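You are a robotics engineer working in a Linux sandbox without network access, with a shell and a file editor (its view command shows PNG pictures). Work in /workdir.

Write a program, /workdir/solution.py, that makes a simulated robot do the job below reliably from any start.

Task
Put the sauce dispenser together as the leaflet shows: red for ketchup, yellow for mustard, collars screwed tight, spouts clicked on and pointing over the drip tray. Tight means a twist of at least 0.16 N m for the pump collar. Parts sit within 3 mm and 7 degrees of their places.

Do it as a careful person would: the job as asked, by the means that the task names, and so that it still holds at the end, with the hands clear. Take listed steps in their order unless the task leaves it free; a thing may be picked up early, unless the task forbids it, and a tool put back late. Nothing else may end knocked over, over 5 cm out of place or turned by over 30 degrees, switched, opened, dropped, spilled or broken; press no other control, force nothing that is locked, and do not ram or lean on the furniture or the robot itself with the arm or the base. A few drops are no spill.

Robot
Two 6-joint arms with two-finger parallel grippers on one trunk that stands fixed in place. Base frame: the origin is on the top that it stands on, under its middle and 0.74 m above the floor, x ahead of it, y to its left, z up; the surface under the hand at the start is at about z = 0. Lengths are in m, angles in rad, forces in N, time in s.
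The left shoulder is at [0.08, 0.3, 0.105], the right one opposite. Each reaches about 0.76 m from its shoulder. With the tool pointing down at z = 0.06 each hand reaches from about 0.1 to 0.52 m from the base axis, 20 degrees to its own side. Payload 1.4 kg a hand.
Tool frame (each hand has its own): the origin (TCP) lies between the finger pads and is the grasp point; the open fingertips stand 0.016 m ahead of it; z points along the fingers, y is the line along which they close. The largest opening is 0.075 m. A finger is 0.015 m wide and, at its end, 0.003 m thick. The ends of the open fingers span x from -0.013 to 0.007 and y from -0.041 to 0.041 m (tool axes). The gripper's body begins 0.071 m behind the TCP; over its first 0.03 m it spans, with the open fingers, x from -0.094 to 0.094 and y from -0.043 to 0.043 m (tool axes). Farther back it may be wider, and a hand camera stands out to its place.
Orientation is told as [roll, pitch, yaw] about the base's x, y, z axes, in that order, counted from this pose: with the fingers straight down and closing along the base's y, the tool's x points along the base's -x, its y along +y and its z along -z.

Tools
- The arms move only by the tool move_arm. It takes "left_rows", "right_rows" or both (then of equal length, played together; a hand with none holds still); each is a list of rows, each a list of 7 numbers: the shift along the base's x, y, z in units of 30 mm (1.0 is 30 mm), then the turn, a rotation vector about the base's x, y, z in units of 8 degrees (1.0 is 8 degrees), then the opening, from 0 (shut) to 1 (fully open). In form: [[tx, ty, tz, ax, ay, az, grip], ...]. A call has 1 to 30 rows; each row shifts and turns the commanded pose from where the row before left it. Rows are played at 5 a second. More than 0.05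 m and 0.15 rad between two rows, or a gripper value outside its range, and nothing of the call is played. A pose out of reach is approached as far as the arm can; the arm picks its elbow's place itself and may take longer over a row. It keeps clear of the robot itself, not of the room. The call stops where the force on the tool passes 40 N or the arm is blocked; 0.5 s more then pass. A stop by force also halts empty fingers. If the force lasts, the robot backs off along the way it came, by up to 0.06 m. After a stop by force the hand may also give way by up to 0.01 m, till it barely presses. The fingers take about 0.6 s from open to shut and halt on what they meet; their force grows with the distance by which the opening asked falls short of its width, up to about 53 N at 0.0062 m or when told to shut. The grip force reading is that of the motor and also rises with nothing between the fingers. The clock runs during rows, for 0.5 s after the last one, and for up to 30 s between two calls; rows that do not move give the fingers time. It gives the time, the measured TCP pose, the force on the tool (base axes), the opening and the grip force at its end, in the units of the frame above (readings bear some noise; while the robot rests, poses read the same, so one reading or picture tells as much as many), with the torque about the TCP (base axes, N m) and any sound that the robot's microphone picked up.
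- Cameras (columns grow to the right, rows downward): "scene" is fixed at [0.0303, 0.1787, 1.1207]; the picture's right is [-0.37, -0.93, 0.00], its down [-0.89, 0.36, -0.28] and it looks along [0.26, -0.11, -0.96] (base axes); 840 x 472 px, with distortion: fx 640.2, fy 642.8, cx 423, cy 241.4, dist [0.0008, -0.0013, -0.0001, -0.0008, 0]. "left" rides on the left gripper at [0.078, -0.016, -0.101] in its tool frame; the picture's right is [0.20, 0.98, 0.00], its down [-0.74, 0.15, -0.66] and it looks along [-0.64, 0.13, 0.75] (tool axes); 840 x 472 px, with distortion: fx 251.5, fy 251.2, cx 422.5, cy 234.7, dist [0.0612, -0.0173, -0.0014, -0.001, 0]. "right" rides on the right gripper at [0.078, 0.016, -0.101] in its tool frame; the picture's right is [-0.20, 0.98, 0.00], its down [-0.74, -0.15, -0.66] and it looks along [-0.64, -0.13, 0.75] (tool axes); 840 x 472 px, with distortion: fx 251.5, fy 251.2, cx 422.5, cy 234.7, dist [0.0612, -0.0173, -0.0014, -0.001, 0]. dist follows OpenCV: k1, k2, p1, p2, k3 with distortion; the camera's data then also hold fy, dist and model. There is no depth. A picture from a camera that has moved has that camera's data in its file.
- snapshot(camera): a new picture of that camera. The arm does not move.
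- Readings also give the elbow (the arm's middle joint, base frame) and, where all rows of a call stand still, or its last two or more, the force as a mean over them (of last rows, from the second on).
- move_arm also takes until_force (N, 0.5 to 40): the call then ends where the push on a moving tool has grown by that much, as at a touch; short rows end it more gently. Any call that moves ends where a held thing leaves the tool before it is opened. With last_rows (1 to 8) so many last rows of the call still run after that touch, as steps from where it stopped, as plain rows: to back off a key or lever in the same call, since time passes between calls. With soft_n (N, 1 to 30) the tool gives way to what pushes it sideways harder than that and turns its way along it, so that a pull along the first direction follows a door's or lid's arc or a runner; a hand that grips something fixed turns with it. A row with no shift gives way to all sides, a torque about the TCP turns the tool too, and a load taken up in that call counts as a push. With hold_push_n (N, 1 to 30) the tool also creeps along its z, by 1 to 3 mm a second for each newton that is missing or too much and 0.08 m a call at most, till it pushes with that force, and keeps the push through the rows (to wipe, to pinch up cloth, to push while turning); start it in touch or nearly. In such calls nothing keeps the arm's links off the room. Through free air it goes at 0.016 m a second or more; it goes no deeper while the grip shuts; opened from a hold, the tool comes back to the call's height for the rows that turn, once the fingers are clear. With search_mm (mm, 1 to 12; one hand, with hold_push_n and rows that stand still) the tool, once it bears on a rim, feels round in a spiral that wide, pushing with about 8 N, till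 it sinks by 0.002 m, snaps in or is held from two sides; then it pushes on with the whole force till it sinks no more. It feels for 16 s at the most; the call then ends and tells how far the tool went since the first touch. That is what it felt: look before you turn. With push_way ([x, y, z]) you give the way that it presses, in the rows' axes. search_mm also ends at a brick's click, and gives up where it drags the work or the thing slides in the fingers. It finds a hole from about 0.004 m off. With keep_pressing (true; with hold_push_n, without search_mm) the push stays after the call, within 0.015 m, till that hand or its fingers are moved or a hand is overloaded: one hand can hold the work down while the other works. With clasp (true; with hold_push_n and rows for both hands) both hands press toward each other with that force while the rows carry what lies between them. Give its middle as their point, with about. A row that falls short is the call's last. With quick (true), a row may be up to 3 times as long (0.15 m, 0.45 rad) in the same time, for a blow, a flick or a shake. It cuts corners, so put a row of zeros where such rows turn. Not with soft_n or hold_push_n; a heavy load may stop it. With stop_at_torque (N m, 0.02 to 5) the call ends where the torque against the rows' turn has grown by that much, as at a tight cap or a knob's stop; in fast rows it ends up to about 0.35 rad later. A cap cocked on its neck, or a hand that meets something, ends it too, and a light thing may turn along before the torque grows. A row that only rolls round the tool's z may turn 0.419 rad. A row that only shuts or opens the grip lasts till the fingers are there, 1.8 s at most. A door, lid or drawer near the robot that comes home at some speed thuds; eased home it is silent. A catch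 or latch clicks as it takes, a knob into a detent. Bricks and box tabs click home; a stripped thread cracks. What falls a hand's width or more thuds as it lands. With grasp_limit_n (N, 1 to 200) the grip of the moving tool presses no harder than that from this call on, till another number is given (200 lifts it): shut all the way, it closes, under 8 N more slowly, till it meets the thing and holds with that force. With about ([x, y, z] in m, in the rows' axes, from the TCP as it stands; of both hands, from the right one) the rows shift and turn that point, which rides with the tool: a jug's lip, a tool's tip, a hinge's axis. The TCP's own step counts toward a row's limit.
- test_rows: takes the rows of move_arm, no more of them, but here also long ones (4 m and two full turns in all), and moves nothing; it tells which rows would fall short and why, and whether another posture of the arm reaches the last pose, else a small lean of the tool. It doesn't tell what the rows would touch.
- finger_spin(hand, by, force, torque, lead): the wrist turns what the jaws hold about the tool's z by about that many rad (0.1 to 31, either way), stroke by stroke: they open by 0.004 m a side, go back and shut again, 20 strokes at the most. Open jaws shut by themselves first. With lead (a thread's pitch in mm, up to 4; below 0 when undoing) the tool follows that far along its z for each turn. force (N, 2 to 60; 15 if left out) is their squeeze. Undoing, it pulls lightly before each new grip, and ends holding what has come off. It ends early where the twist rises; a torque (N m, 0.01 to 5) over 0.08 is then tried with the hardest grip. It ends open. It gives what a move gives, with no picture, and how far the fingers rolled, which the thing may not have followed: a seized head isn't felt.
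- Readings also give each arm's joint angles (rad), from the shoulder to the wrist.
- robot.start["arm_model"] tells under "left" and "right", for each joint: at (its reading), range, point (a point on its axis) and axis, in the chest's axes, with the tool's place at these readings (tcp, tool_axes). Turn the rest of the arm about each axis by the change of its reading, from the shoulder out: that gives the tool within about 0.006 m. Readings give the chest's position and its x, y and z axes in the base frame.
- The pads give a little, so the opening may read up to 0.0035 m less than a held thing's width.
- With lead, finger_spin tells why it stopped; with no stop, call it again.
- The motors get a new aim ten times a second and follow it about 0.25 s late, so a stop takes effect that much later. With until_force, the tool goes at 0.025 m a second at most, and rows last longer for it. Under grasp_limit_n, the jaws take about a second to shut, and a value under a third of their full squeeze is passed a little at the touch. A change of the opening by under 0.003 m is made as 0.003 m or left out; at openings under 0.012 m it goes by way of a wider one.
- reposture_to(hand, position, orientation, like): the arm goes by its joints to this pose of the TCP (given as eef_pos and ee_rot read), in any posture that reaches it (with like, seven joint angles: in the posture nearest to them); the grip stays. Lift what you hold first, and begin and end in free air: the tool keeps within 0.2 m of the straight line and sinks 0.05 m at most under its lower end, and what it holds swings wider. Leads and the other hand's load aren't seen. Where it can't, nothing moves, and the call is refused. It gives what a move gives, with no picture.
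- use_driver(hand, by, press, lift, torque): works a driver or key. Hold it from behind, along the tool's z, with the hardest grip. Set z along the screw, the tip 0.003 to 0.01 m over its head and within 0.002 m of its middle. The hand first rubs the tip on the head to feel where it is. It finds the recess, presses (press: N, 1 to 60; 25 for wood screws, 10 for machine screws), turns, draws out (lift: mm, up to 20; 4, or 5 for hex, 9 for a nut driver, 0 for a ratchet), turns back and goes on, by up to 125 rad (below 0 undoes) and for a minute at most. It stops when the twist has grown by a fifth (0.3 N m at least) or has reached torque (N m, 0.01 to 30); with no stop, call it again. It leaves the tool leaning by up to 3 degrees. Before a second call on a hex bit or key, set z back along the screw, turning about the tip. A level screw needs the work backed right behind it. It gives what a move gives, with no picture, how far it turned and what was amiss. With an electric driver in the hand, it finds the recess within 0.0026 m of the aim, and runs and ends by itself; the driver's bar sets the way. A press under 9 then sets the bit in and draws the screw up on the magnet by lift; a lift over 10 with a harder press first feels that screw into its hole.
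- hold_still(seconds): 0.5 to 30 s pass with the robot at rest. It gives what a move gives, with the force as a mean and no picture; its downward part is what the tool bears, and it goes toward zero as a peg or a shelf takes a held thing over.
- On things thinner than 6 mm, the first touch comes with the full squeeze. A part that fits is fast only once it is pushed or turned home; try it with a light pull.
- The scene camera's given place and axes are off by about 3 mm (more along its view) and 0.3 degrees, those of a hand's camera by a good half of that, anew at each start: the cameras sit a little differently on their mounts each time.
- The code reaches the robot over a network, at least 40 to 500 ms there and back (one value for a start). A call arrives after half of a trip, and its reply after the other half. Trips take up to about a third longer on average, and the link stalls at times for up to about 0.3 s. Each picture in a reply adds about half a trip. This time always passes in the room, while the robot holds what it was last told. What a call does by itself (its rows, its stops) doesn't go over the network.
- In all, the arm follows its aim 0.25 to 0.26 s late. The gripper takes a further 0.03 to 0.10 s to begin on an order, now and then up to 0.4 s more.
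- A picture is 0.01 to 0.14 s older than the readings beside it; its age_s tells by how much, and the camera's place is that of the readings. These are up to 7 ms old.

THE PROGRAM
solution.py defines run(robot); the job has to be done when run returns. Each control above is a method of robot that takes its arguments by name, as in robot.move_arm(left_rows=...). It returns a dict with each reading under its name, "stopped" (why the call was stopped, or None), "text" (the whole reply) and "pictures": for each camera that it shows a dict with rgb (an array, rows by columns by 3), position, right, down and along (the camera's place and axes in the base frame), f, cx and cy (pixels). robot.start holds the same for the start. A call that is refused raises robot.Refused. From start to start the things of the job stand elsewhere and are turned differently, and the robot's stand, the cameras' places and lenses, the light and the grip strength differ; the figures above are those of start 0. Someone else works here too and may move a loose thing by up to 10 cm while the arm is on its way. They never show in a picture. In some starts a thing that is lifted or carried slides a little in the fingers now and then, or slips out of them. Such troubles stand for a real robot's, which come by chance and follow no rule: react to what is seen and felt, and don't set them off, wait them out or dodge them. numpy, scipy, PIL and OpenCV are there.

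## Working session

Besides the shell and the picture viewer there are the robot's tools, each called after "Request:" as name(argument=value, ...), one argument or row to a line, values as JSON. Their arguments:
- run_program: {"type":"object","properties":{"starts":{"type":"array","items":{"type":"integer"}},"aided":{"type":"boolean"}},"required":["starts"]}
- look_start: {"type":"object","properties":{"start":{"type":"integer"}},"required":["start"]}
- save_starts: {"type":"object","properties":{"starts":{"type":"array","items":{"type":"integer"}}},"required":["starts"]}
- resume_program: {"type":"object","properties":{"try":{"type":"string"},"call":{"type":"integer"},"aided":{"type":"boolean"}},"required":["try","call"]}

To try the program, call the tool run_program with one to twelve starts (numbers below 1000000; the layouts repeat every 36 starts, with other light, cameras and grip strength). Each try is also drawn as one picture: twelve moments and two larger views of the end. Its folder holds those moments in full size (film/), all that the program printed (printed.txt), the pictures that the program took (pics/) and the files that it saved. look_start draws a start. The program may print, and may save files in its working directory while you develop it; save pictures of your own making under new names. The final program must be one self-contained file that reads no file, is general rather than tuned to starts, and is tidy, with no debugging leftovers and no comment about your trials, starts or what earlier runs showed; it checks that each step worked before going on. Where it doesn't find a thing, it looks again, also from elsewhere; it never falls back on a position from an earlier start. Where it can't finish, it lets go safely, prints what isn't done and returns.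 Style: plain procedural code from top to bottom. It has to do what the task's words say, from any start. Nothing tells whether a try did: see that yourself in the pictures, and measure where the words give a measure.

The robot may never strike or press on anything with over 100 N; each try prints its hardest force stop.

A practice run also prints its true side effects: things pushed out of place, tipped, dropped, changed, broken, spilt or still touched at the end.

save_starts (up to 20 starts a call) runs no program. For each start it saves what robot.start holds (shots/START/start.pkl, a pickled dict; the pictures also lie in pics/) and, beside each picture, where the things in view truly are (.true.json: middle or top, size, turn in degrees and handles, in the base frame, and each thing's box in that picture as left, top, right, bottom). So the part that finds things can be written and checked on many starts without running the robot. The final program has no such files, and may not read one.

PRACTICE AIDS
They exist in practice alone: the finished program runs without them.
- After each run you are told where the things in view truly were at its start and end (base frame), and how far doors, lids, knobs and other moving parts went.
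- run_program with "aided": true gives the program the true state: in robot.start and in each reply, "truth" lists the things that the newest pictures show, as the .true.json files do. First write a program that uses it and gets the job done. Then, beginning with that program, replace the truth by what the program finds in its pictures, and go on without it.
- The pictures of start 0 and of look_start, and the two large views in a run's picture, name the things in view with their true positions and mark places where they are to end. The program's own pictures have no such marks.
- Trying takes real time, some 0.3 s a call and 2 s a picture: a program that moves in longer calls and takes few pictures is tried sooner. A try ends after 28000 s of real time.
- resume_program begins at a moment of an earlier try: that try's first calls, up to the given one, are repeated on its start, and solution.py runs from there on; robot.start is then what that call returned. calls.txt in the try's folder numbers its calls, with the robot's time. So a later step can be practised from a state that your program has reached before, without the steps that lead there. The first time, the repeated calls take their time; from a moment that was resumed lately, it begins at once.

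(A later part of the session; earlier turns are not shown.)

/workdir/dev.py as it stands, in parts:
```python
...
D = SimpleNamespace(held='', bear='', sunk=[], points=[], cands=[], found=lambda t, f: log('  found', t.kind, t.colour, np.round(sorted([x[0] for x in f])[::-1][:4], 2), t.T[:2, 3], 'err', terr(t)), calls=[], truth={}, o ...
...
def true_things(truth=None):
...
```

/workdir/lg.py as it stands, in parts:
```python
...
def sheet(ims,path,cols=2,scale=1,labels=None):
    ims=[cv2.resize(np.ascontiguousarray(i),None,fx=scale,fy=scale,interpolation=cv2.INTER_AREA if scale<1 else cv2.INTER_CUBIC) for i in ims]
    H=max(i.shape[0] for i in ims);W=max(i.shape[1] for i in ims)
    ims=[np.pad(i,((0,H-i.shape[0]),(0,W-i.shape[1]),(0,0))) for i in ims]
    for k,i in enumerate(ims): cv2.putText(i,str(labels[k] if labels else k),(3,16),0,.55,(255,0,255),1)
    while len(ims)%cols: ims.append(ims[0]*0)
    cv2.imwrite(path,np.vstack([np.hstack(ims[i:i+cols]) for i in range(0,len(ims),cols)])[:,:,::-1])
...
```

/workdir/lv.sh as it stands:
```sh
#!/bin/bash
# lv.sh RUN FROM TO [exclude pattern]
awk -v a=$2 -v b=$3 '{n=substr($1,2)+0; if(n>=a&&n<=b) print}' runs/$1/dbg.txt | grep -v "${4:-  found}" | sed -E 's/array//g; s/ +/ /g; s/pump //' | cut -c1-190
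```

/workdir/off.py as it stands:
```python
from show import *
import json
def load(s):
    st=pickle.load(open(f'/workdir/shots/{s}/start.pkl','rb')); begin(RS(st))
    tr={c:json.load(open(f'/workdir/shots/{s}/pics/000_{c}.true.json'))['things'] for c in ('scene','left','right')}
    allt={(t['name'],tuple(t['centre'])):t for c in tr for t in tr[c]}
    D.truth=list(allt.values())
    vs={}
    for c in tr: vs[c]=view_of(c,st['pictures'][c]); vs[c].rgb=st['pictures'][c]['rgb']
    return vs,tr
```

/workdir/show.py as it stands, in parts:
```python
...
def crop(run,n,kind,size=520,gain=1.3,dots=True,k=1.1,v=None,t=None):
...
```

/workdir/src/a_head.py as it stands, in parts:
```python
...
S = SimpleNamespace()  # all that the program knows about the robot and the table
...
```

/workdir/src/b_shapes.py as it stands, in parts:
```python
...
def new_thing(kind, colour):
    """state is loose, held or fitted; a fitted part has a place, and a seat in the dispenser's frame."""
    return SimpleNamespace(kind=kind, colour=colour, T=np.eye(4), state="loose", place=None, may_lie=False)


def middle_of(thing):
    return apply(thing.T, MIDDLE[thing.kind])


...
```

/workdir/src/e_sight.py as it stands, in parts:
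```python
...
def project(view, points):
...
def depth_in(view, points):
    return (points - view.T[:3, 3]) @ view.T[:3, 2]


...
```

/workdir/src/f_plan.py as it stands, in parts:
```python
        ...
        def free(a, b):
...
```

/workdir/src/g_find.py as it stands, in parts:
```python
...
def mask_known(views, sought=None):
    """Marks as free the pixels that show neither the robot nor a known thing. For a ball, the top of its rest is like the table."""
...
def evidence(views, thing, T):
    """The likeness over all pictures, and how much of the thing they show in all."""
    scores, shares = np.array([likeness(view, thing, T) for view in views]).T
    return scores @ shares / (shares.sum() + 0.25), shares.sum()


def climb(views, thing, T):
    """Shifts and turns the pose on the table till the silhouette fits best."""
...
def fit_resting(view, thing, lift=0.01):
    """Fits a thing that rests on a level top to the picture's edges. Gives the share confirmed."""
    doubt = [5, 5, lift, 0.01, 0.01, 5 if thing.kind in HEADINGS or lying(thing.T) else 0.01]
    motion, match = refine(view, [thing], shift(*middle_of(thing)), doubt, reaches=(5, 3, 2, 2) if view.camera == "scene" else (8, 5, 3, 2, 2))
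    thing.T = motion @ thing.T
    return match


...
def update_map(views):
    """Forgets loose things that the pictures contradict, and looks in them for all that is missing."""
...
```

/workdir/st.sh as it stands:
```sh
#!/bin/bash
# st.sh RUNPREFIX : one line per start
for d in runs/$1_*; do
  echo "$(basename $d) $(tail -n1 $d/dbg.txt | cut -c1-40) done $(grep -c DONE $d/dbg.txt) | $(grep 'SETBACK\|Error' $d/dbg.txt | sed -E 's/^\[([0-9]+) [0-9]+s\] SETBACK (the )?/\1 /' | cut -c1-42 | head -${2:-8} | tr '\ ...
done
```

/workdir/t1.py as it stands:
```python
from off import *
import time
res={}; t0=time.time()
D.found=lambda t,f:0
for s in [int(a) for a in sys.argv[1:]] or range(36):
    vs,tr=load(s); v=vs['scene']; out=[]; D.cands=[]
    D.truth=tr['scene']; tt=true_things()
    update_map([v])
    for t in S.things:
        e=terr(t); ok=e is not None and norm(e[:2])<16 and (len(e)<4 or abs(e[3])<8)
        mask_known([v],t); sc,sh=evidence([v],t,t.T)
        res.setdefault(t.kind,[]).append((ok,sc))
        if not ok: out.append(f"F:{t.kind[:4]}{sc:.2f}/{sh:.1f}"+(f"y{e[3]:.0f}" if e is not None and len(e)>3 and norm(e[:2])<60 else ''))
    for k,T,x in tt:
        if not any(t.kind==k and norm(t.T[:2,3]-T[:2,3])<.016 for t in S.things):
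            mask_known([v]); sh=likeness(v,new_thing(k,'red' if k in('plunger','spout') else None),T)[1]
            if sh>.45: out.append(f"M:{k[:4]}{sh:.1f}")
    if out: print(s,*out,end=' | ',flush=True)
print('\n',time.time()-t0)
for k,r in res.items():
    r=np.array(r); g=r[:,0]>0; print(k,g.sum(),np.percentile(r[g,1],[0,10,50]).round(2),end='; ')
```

```bash
cd /workdir && sed -i 's/mask_known(\[v\]); sh=likeness(v,new_thing(k,.red. if k in(.plunger.,.spout.) else None),T)\[1\]/nt=new_thing(k,"red" if k in("plunger","spout") else None); mask_known([v],nt); sh=likeness(v,nt,T)[1]/' t1.py && (timeout 550 python3 t1.py $(seq 0 17) > /tmp/a.txt & timeout 550 python3 t1.py $(seq 18 35) > /tmp/b.txt; wait); cat /tmp/a.txt /tmp/b.txt; echo; bash st.sh 021
```

```text
0 F:tray0.38/0.3 F:spou0.44/0.6y-22 | 1 F:rest0.28/1.0 M:spri1.0 | 2 F:rest0.69/1.0 | 3 F:spou0.55/0.7y27 M:plun1.0 | 4 F:plun0.28/0.7 M:ball1.0 | 5 F:tray0.35/0.4 F:rest0.46/0.3y9 | 6 F:tray0.38/0.7 F:coll0.47/0.7 M:spri1.0 | 7 F:disp0.29/0.2 F:tray0.30/0.7 F:rest0.14/0.2 F:coll0.39/0.8 | 8 F:plun0.30/1.0 M:spri1.0 | 10 M:plun0.7 | 11 F:tray0.34/0.3 M:plun0.6 | 12 F:tray0.44/0.8 F:spri0.36/0.3 | 13 F:disp0.48/0.6y0 | 15 F:spri0.53/0.8 | 17 F:rest0.48/0.4y9 | 
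 41.523964405059814
dispenser 15 [0.55 0.56 0.64]; tray 11 [0.51 0.51 0.63]; plunger 23 [0.39 0.4  0.5 ]; spout 26 [0.37 0.4  0.49]; rest 13 [0.51 0.55 0.69]; collar 24 [0.27 0.54 0.62]; barrel 27 [0.33 0.45 0.54]; ball 33 [0.53 0.55 0.64]; spring 25 [0.38 0.4  0.52]; 18 M:spri1.0 | 19 F:ball0.52/0.7 | 20 M:tray0.6 M:ball0.7 M:ball0.7 | 21 F:rest0.53/0.7y-0 F:spri0.40/1.0 M:spri1.0 | 22 F:rest0.36/1.0 M:spri1.0 | 23 F:spou0.40/0.4y30 F:rest0.38/0.9 F:coll0.41/0.3 F:ball0.51/1.0 M:spri1.0 | 25 F:plun0.30/1.0 F:spri0.36/0.6 M:plun0.7 | 26 F:spou0.34/0.8y55 | 27 M:barr1.0 M:spri1.0 | 29 F:rest0.33/1.0 F:spri0.55/0.7 M:spri0.5 | 30 F:rest0.34/0.9 | 32 M:ball0.9 | 35 M:ball0.5 | 
 43.288363218307495
dispenser 18 [0.51 0.6  0.66]; tray 13 [0.52 0.54 0.64]; plunger 28 [0.37 0.39 0.47]; spout 23 [0.34 0.41 0.47]; rest 13 [0.6  0.65 0.68]; collar 27 [0.36 0.45 0.63]; barrel 24 [0.38 0.41 0.53]; ball 28 [0.56 0.6  0.63]; spring 26 [0.39 0.43 0.5 ]; 
021_start1 [217 331s] cpu 26 rss 418 done 4 | 166 ball is no longer where it was;172 ball is no longer where it was;180 ball is no longer where it was;191 ball is no longer where it was;208 ball is no longer where it was;216 ball is no longer where it was;
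021_start10 [1033 1432s] cpu 45 rss 418 done 12 | 379 spring won't go into its place;1001 collar can't be seen on its neck;1004 collar can't be seen on its neck;1021 fingers missed the collar;1026 collar can't be seen on its neck;1029 collar can't be seen on its neck;1032 collar can't be seen on its neck;
021_start2 [118 179s] cpu 21 rss 419 done 0 | 38 tray is no longer where it was;42 tray has been moved;46 tray has been moved;53 tray has been moved;67 no free way for the arm;    raise LinAlgError("SVD did not converg;numpy.linalg.LinAlgError: SVD did not conv;
021_start21 [1173 1249s] cpu 54 rss 466 done 10 | 329 spring won't go into its place;510 spring won't go into its place;687 spring won't go into its place;862 spring won't go into its place;1104 collar can't be seen on its neck;1118 fingers missed the collar;1131 fingers missed the collar;1144 fingers missed the collar;
021_start5 [203 262s] cpu 24 rss 419 done 4 | 197 no hand can reach the ball;198 no hand can reach the ball;199 no hand can reach the ball;200 no hand can reach the ball;201 no hand can reach the ball;202 no hand can reach the ball;
021_start6 [325 387s] cpu 27 rss 418 done 4 | 42 tray slipped out of the fingers;165 hand can't get to the ball;181 fingers missed the ball;241 ball can't be lined up;319 ball is no longer where it was;320 no hand can reach the ball;321 no hand can reach the ball;322 no hand can reach the ball;
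021_start8 [1173 1550s] cpu 53 rss 418 done 13 | 138 barrel has been moved;335 no free way for the arm;516 plunger can't be lined up;550 hand can't get to the plunger;570 hand can't get to the plunger;633 plunger can't be lined up;666 hand can't get to the plunger;1088 hand can't get to the spout;
021_start9 [235 470s] cpu 25 rss 418 done 2 | 36 tray has been moved;40 tray has been moved;162 barrel slipped out of the fingers;176 barrel is no longer where it was;191 barrel is nowhere to be seen;202 barrel is no longer where it was;218 barrel is nowhere to be seen;234 barrel is nowhere to be seen;
```

```bash
cd /workdir && cat > t.py <<'E'
from off import *
D.out=open('/dev/null','w')
ims=[]
for s in (20,35,0,1):
    vs,tr=load(s)
    print(s,[(t['name'],t['centre'],t['yaw']) for t in D.truth if 'ball' in t['name']])
    for c in vs:
        v=vs[c]; S.things=[]
        for k,T,x in true_things(tr[c]):
            if k=='rest':
                t=new_thing(k,None); t.T=T; S.things=[t]
                if depth_in(v,middle_of(t))>0.05:
                    fit_resting(v,t)
                    im=crop(None,None,'rest',330,1.0,False,1.2,v,t); ims.append(im)
sheet(ims,'v/a.png',4,1,None)
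E
python3 t.py; cat lg.py | head -30
```

```text
20 [('valve ball', [0.486, -0.112, 0.024], 86.0), ('valve ball', [0.543, -0.257, 0.01], 0.0), ('ball rest', [0.453, -0.081, 0.007], -69.0)]
35 [('valve ball', [0.479, -0.2, 0.024], -3.0), ('valve ball', [0.531, -0.137, 0.01], -78.0), ('ball rest', [0.471, -0.157, 0.007], -89.0)]
0 [('valve ball', [0.519, 0.075, 0.01], -111.0), ('valve ball', [0.395, -0.306, 0.01], -9.0), ('ball rest', [0.48, -0.16, 0.007], -90.0)]
1 [('valve ball', [0.473, -0.127, 0.01], 130.0), ('valve ball', [0.392, -0.307, 0.01], 149.0), ('ball rest', [0.43, -0.31, 0.007], -90.0)]
import pickle,sys,cv2,numpy as np
def L(run): return pickle.load(open(f'/workdir/runs/{run}/log.pkl','rb'))
def sheet(ims,path,cols=2,scale=1,labels=None):
    ims=[cv2.resize(np.ascontiguousarray(i),None,fx=scale,fy=scale,interpolation=cv2.INTER_AREA if scale<1 else cv2.INTER_CUBIC) for i in ims]
    H=max(i.shape[0] for i in ims);W=max(i.shape[1] for i in ims)
    ims=[np.pad(i,((0,H-i.shape[0]),(0,W-i.shape[1]),(0,0))) for i in ims]
    for k,i in enumerate(ims): cv2.putText(i,str(labels[k] if labels else k),(3,16),0,.55,(255,0,255),1)
    while len(ims)%cols: ims.append(ims[0]*0)
    cv2.imwrite(path,np.vstack([np.hstack(ims[i:i+cols]) for i in range(0,len(ims),cols)])[:,:,::-1])
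if __name__=='__main__':
    l=L(sys.argv[1]); ks=[int(x) for x in sys.argv[4:]] or range(len(l))
    sheet([l[k]['pic']['rgb'] for k in ks],'/workdir/v/a.png',int(sys.argv[2]),float(sys.argv[3]),[f"{k} {l[k]['tag']}" for k in ks])
```

View /workdir/v/a.png

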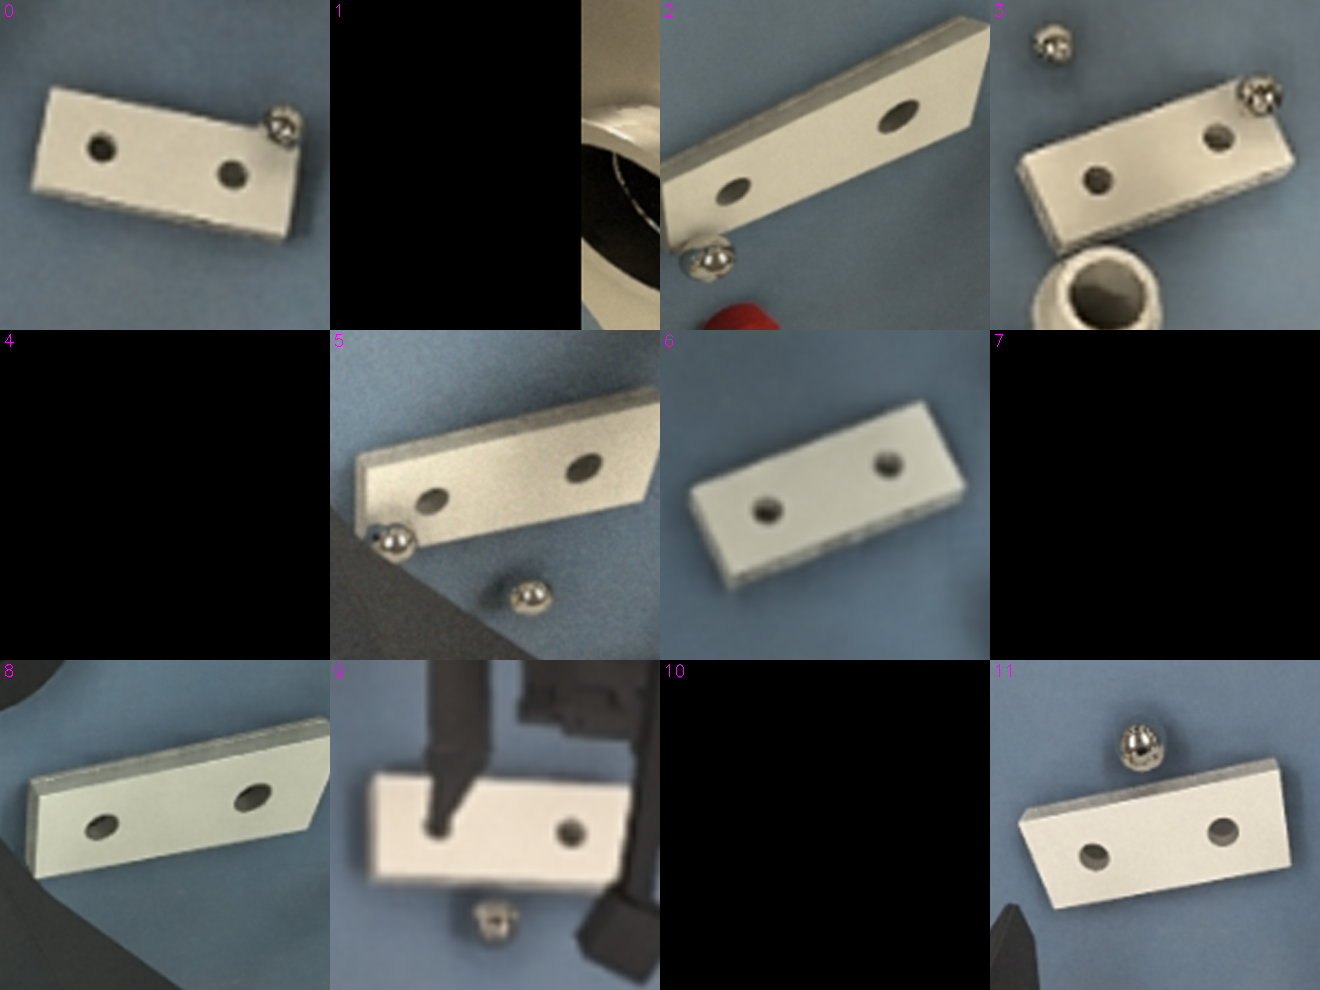

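```bash
cd /workdir && cat > t.py <<'E'
from off import *
D.out=open('/dev/null','w'); D.found=lambda t,f:0
ims=[]
for s in (20,35,4,32):
    vs,tr=load(s); v=vs['scene']; D.cands=[]
    update_map([v])
    print(s,[(round(c[2],2),c[4][:3,3].round(3).tolist()) for c in D.cands if c[0]=='ball'])
    for k,T,x in true_things(tr['scene']):
        if k=='ball':
            t=new_thing(k,None); t.T=T
            S.things=[x for x in S.things if x.kind!='ball']
            mask_known([v],t); t.T=climb([v],t,T); print('  true',T[:3,3],evidence([v],t,T),evidence([v],t,t.T),t.T[:3,3])
            u=project(v,middle_of(t)).astype(int); w=np.s_[u[1]-20:u[1]+20,u[0]-20:u[0]+20]
            ims+=[np.hstack([v.rgb[w],np.dstack([v.tone[w]*255,v.other[w]*255,v.free[w]*128]).astype(np.uint8)])]
sheet(ims,'v/a.png',2,6,None)
E
python3 t.py
```

```text
20 [(np.float64(0.47), [0.49, -0.111, 0.0]), (np.float64(0.47), [0.485, -0.111, 0.014]), (np.float64(0.31), [0.474, -0.117, 0.014]), (np.float64(0.33), [0.302, 0.368, 0.0]), (np.float64(0.47), [0.485, -0.111, 0.014]), (np.float64(0.47), [0.49, -0.111, 0.0]), (np.float64(0.47), [0.485, -0.111, 0.014]), (np.float64(0.31), [0.474, -0.117, 0.014]), (np.float64(0.33), [0.302, 0.368, 0.0]), (np.float64(0.47), [0.485, -0.111, 0.014])]
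  true [ 0.486 -0.112  0.014] (np.float64(0.4543032521786897), np.float64(0.6774193548387096)) (np.float64(0.4644606663630559), np.float64(0.6363636363636364)) [ 0.485 -0.111  0.014]
  true [ 0.543 -0.257  0.   ] (np.float64(0.49009913679944916), np.float64(0.6984126984126984)) (np.float64(0.5190711513398185), np.float64(0.734375)) [ 0.545 -0.258  0.   ]
35 [(np.float64(0.66), [0.529, -0.134, 0.0]), (np.float64(0.45), [0.477, -0.19, 0.014]), (np.float64(0.43), [0.477, -0.194, 0.014]), (np.float64(0.42), [0.482, -0.201, 0.0]), (np.float64(0.28), [0.204, 0.209, 0.0]), (np.float64(0.45), [0.477, -0.19, 0.014]), (np.float64(0.43), [0.477, -0.194, 0.014]), (np.float64(0.42), [0.482, -0.201, 0.0]), (np.float64(0.28), [0.204, 0.209, 0.0]), (np.float64(0.43), [0.477, -0.194, 0.014])]
  true [ 0.479 -0.2    0.014] (np.float64(0.15393773714701334), np.float64(0.5)) (np.float64(0.4400495963521523), np.float64(0.5645161290322581)) [ 0.476 -0.195  0.014]
  true [ 0.531 -0.137  0.   ] (np.float64(0.5228497505187988), np.float64(1.0)) (np.float64(0.6588753223419189), np.float64(1.0)) [ 0.529 -0.134  0.   ]
4 [(np.float64(0.6), [0.369, -0.231, 0.0]), (np.float64(0.29), [0.468, 0.21, 0.0]), (np.float64(0.27), [0.442, -0.144, 0.0]), (np.float64(0.15), [0.381, 0.145, 0.0]), (np.float64(0.31), [0.564, 0.042, 0.0]), (np.float64(0.29), [0.468, 0.21, 0.0]), (np.float64(0.27), [0.442, -0.144, 0.0]), (np.float64(0.15), [0.381, 0.145, 0.0]), (np.float64(0.31), [0.564, 0.042, 0.0])]
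  true [ 0.373 -0.232  0.   ] (np.float64(0.3666128635406494), np.float64(1.0)) (np.float64(0.6109822750091553), np.float64(1.0)) [ 0.37  -0.231  0.   ]
  true [ 0.566 -0.321  0.   ] (np.float64(0.29040903873271773), np.float64(0.9565217391304348)) (np.float64(0.49433621347949486), np.float64(0.7906976744186046)) [ 0.562 -0.322  0.   ]
32 [(np.float64(0.68), [0.463, -0.052, 0.0]), (np.float64(0.36), [0.346, -0.117, 0.0]), (np.float64(0.14), [0.275, 0.149, 0.0]), (np.float64(0.36), [0.346, -0.117, 0.0]), (np.float64(0.14), [0.275, 0.149, 0.0])]
  true [ 0.469 -0.054  0.   ] (np.float64(0.22431001663208008), np.float64(1.0)) (np.float64(0.6630805969238281), np.float64(1.0)) [ 0.463 -0.052  0.   ]
  true [ 0.547 -0.329  0.   ] (np.float64(0.2059419353802999), np.float64(0.875)) (np.float64(0.5166377746697628), np.float64(0.7560975609756098)) [ 0.539 -0.323  0.   ]
```

```bash
cd /workdir && grep -h " mouth" runs/02*/dbg.txt runs/019*/dbg.txt | awk '{print $4}' | sort | head -8 | tr '\n' ' '; echo; cat why.py; bash lv.sh 021_start8 1060 1200 "  found\|stroke\|twist" | head -30;  bash lv.sh 021_start10 940 1010 "  found\|stroke\|twist" | head -20
```

```text
0.75 0.76 0.76 0.77 0.79 0.8 0.8 0.8 
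from cp import *
D.out=open('/dev/null','w')
def why(t,T=None,top=3,holds=None,opening=None):
    how=PARTS[t.kind]; T=t.T if T is None else T; holds=how.holds if holds is None else holds
    for hand in SIDE:
        tools=(T@how.alike[:,None]@holds).reshape(-1,4,4); op=opening or open_for(t.kind)
        q=joints_for(hand,tools); room=joint_room(q); ok=room>0.035
        if not ok.any(): print(hand,'no reach',room.max().round(3)); continue
        tools,q=tools[ok],q[ok]; g=clearance(hand,q,op,t,at_work=True)
        g2=np.array([np.where(joint_room(qq)>.035,clearance(hand,np.nan_to_num(qq),o,t,at_work=True),-1) for qq,o in ((joints_for(hand,shift(z=LIFT)@tools),how.width),(joints_for(hand,tools@shift(z=-BACK_OFF)),op))])
        for i in np.argsort(-np.minimum(g,g2.min(0)))[:top]:
            c,r=arm_balls(hand,q[i],hand_balls(hand,op)); c,r=c[2:],r[2:]
            gs={'table':(c[:,2]-r)}
            for u in S.things:
                if u is not t: gs[u.kind+str(np.round(u.T[:2,3],2))]=distance_to(u.kind,apply(inv(u.T),c))-r
            th,S.things=S.things,[]; gs['room']=gap_to_things(c,r); S.things=th
            w=sorted(gs,key=lambda k:gs[k].min())[:2]
            print(hand,'tilt',round(np.arccos(-tools[i,2,2])/DEG),'q',q[i].round(1),'gap',(g[i]/MM).round(),(g2[:,i]/MM).round(),[(k,int(gs[k].argmin()+2-ARM_BALL_COUNT),round(gs[k].min()/MM)) for k in w])
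if __name__=='__main__':
    at(sys.argv[1],int(sys.argv[2]) if sys.argv[2]!='-' else None)
    for t in loose(sys.argv[3]): print(t.T[:2,3]); why(t)
    cv2.imwrite('v/a.png',roomimg()[:,:,::-1])
[1072 1405s] collar 0.65 0.9 bear 0.71 ('collar', [0.226, 0.027, 0.112], -163.0, 0, [0.092, 0.132])
[1072 1405s] DONE tighten yellow
[1073 1405s] PICK spout right 1.74 tilt 35 35 at [0.162 0.259] to [ 0.28 -0.28 0. ]
[1078 1420s] loose spout 0.56 0.41 [-0.709 9.638 -0. ] err [-1.1 13.3 -0. -0.4]
[1081 1423s] NOTE move_arm None right hand out of reach, approached as far as the arm can: row 3 (row 3: the arm would meet the other arm; short by 0.012 m and 0.0 rad)
[1082 1424s] loose spout 0.6 0.58 [-2.352 -6.593 0. ] err [-4. 6.7 -0. -1.3]
[1088 1433s] miss [ 2.515 13.394 -13.855]
[1088 1433s] SETBACK the hand can't get to the spout
[1091 1436s] PICK spout right 2.08 tilt 35 35 at [0.159 0.262] to [ 0.28 -0.2 0. ]
[1094 1443s] loose spout 0.57 0.61 [-2.211 6.095 0. ] err [-5.9 12.8 -0. -0.8]
[1102 1454s] loose spout 0.54 0.45 [-2.636 -1.885 0. ] err [-8.3 10.9 -0. -0.4]
[1108 1462s] miss [ 2.018 15.889 -13.212]
[1108 1462s] SETBACK the hand can't get to the spout
[1111 1465s] PICK spout right 2.02 tilt 35 35 at [0.154 0.266] to [ 0.28 -0.2 0. ]
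[1114 1471s] loose spout 0.59 0.43 [3.586 1.082 0. ] err [-4.8 12. -0. -0.5]
[1121 1480s] NOTE move_arm None right hand out of reach, approached as far as the arm can: row 6 (row 6: the arm would meet the other arm; short by 0.005 m and 0.0 rad)
[1122 1481s] loose spout 0.58 0.38 [-1.98 -2.817 0. ] err [-6.7 9.2 -0. -0.3]
[1123 1481s] NOTE move_arm None right hand out of reach, approached as far as the arm can: row 2 (row 2: the arm would meet the other arm; short by 0.005 m and 0.0 rad)
[1124 1482s] NOTE move_arm None right hand out of reach, approached as far as the arm can: row 2 (row 2: the arm would meet the other arm; short by 0.005 m and 0.0 rad)
[1125 1484s] NOTE move_arm None right hand out of reach, approached as far as the arm can: row 2 (row 2: the arm would meet the other arm; short by 0.007 m and 0.017 rad)
[1126 1484s] NOTE move_arm None right hand out of reach, approached as far as the arm can: row 2 (row 2: the arm would meet the other arm; short by 0.004 m and 0.0 rad)
[1127 1486s] NOTE move_arm None right hand out of reach, approached as far as the arm can: row 3 (row 3: the arm would meet the other arm; short by 0.003 m and 0.0 rad)
[1128 1487s] NOTE move_arm None right hand out of reach, approached as far as the arm can: row 3 (row 3: the arm would meet the other arm; short by 0.005 m and 0.017 rad)
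[1128 1488s] miss [ 6.296 27.946 -0.117]
[1128 1488s] SETBACK the hand can't get to the spout
[1131 1491s] PICK spout right 1.98 tilt 35 35 at [0.156 0.265] to [ 0.36 -0.28 0. ]
[1133 1493s] NOTE move_arm None right hand out of reach, approached as far as the arm can: row 7 (row 7: the arm would meet the robot's body; short by 0.004 m and 0.035 rad)
[1133 1495s] SETBACK no free way for the arm
[1137 1499s] PICK spout right 2.45 tilt 35 35 at [0.156 0.265] to [ 0.2 -0.12 0. ]
[1140 1504s] loose spout 0.59 0.53 [2.582 3.599 0. ] err [-4.3 12.8 -0. -0.6]
[940 1311s] high bear 0.76 [ 1.466 0.343 0.66 -0.06 0.097 0.09 ] held 0.72 0.71 [ 0.008 0.017 -0.086 -0.15 -0.218 0.045] rel (([-0.7, -0.1, -0.2]), 10) aim [-0.516 0.118 0.547]
[954 1326s] lined 2 8 1.2 bear 0.75 [ 1.051 0.295 0.776 -0.119 0.048 0.046] held 0.73 0.72 [ 0.036 0.03 -0.11 -0.233 -0.219 0.027] rel (([-0.4, -0.1, 0.3]), 3)
[959 1333s] sunk False [185.0, 183.6, 183.7, 183.4] [0.423 0.959 0.592] [-0.805 0.99 0.592]
[961 1334s] high bear 0.74 [ 1.325 -0.234 0.966 -0.131 0.073 0.059] held 0.74 0.73 [-0.011 0.076 -0.085 -0.274 -0.248 0.031] rel (([ 0. , -0.5, -0.3]), 3) aim [-0.275 -0.725 0.686]
[971 1345s] lined 1 4 0.7 bear 0.76 [ 0.963 0.005 0.964 -0.423 0.005 0.112] held 0.72 0.73 [-0.011 0.076 -0.086 -0.256 -0.226 0.021] rel (([0. , 0. , 0.3]), 2)
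[975 1351s] sunk False [184.1, 183.6, 183.6] [3.167 0.214 0.779] [-0.269 -0.359 0.779]
[977 1352s] high bear 0.72 [ 1.459 -0.145 0.776 -0.122 -0.097 0.099] held 0.72 0.72 [-0.021 0.113 -0.074 -0.233 -0.194 0.019] rel (([-0.1, 0.1, 0.1]), 3) aim [-1.279 0.595 0.956]
[988 1364s] lined 2 5 0.7 bear 0.76 [ 1.105 0.04 0.95 -0.135 0.018 0.048] held 0.73 0.70 [-0.013 0.101 -0.081 -0.292 -0.233 0.018] rel (([-0.7, -0.5, 0.1]), 1)
[992 1369s] sunk True [184.9, 180.5, 176.3] [ 0.408 1.456 -6.96 ] [-0.85 0.162 -6.96 ]
[995 1374s] lowered [0.561 3.642 5.836] [1.5, -2.7, 5.9]
[998 1378s] refit collar [0.23 0.67 0.34]
[998 1378s] seated 0.67 [ 1.192 0.242 11.102 -8.484 3.649 0. ] bear 0.81 [ 0.729 -0.345 0.985 -0.218 0.06 0.05 ] ('collar', [0.245, 0.022, 0.128], -20.0, 15, [0.1, 0.155])
[998 1378s] DONE collar yellow
[998 1378s] SCREW left 12 [-300. -180.] 1.71
[1001 1382s] refit collar [0.26 0.33 0.23]
[1001 1382s] collar 0.33 2.0 bear 0.81 ('collar', [0.245, 0.022, 0.128], -20.0, 15, [0.1, 0.155])
[1001 1382s] SETBACK the collar can't be seen on its neck
[1001 1382s] SCREW left 12 [-300. -180.] 1.71
[1004 1386s] refit collar [0.3 0.34]
[1004 1386s] collar 0.3 -0.2 bear 0.66 ('collar', [0.245, 0.022, 0.128], -20.0, 15, [0.1, 0.155])
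```

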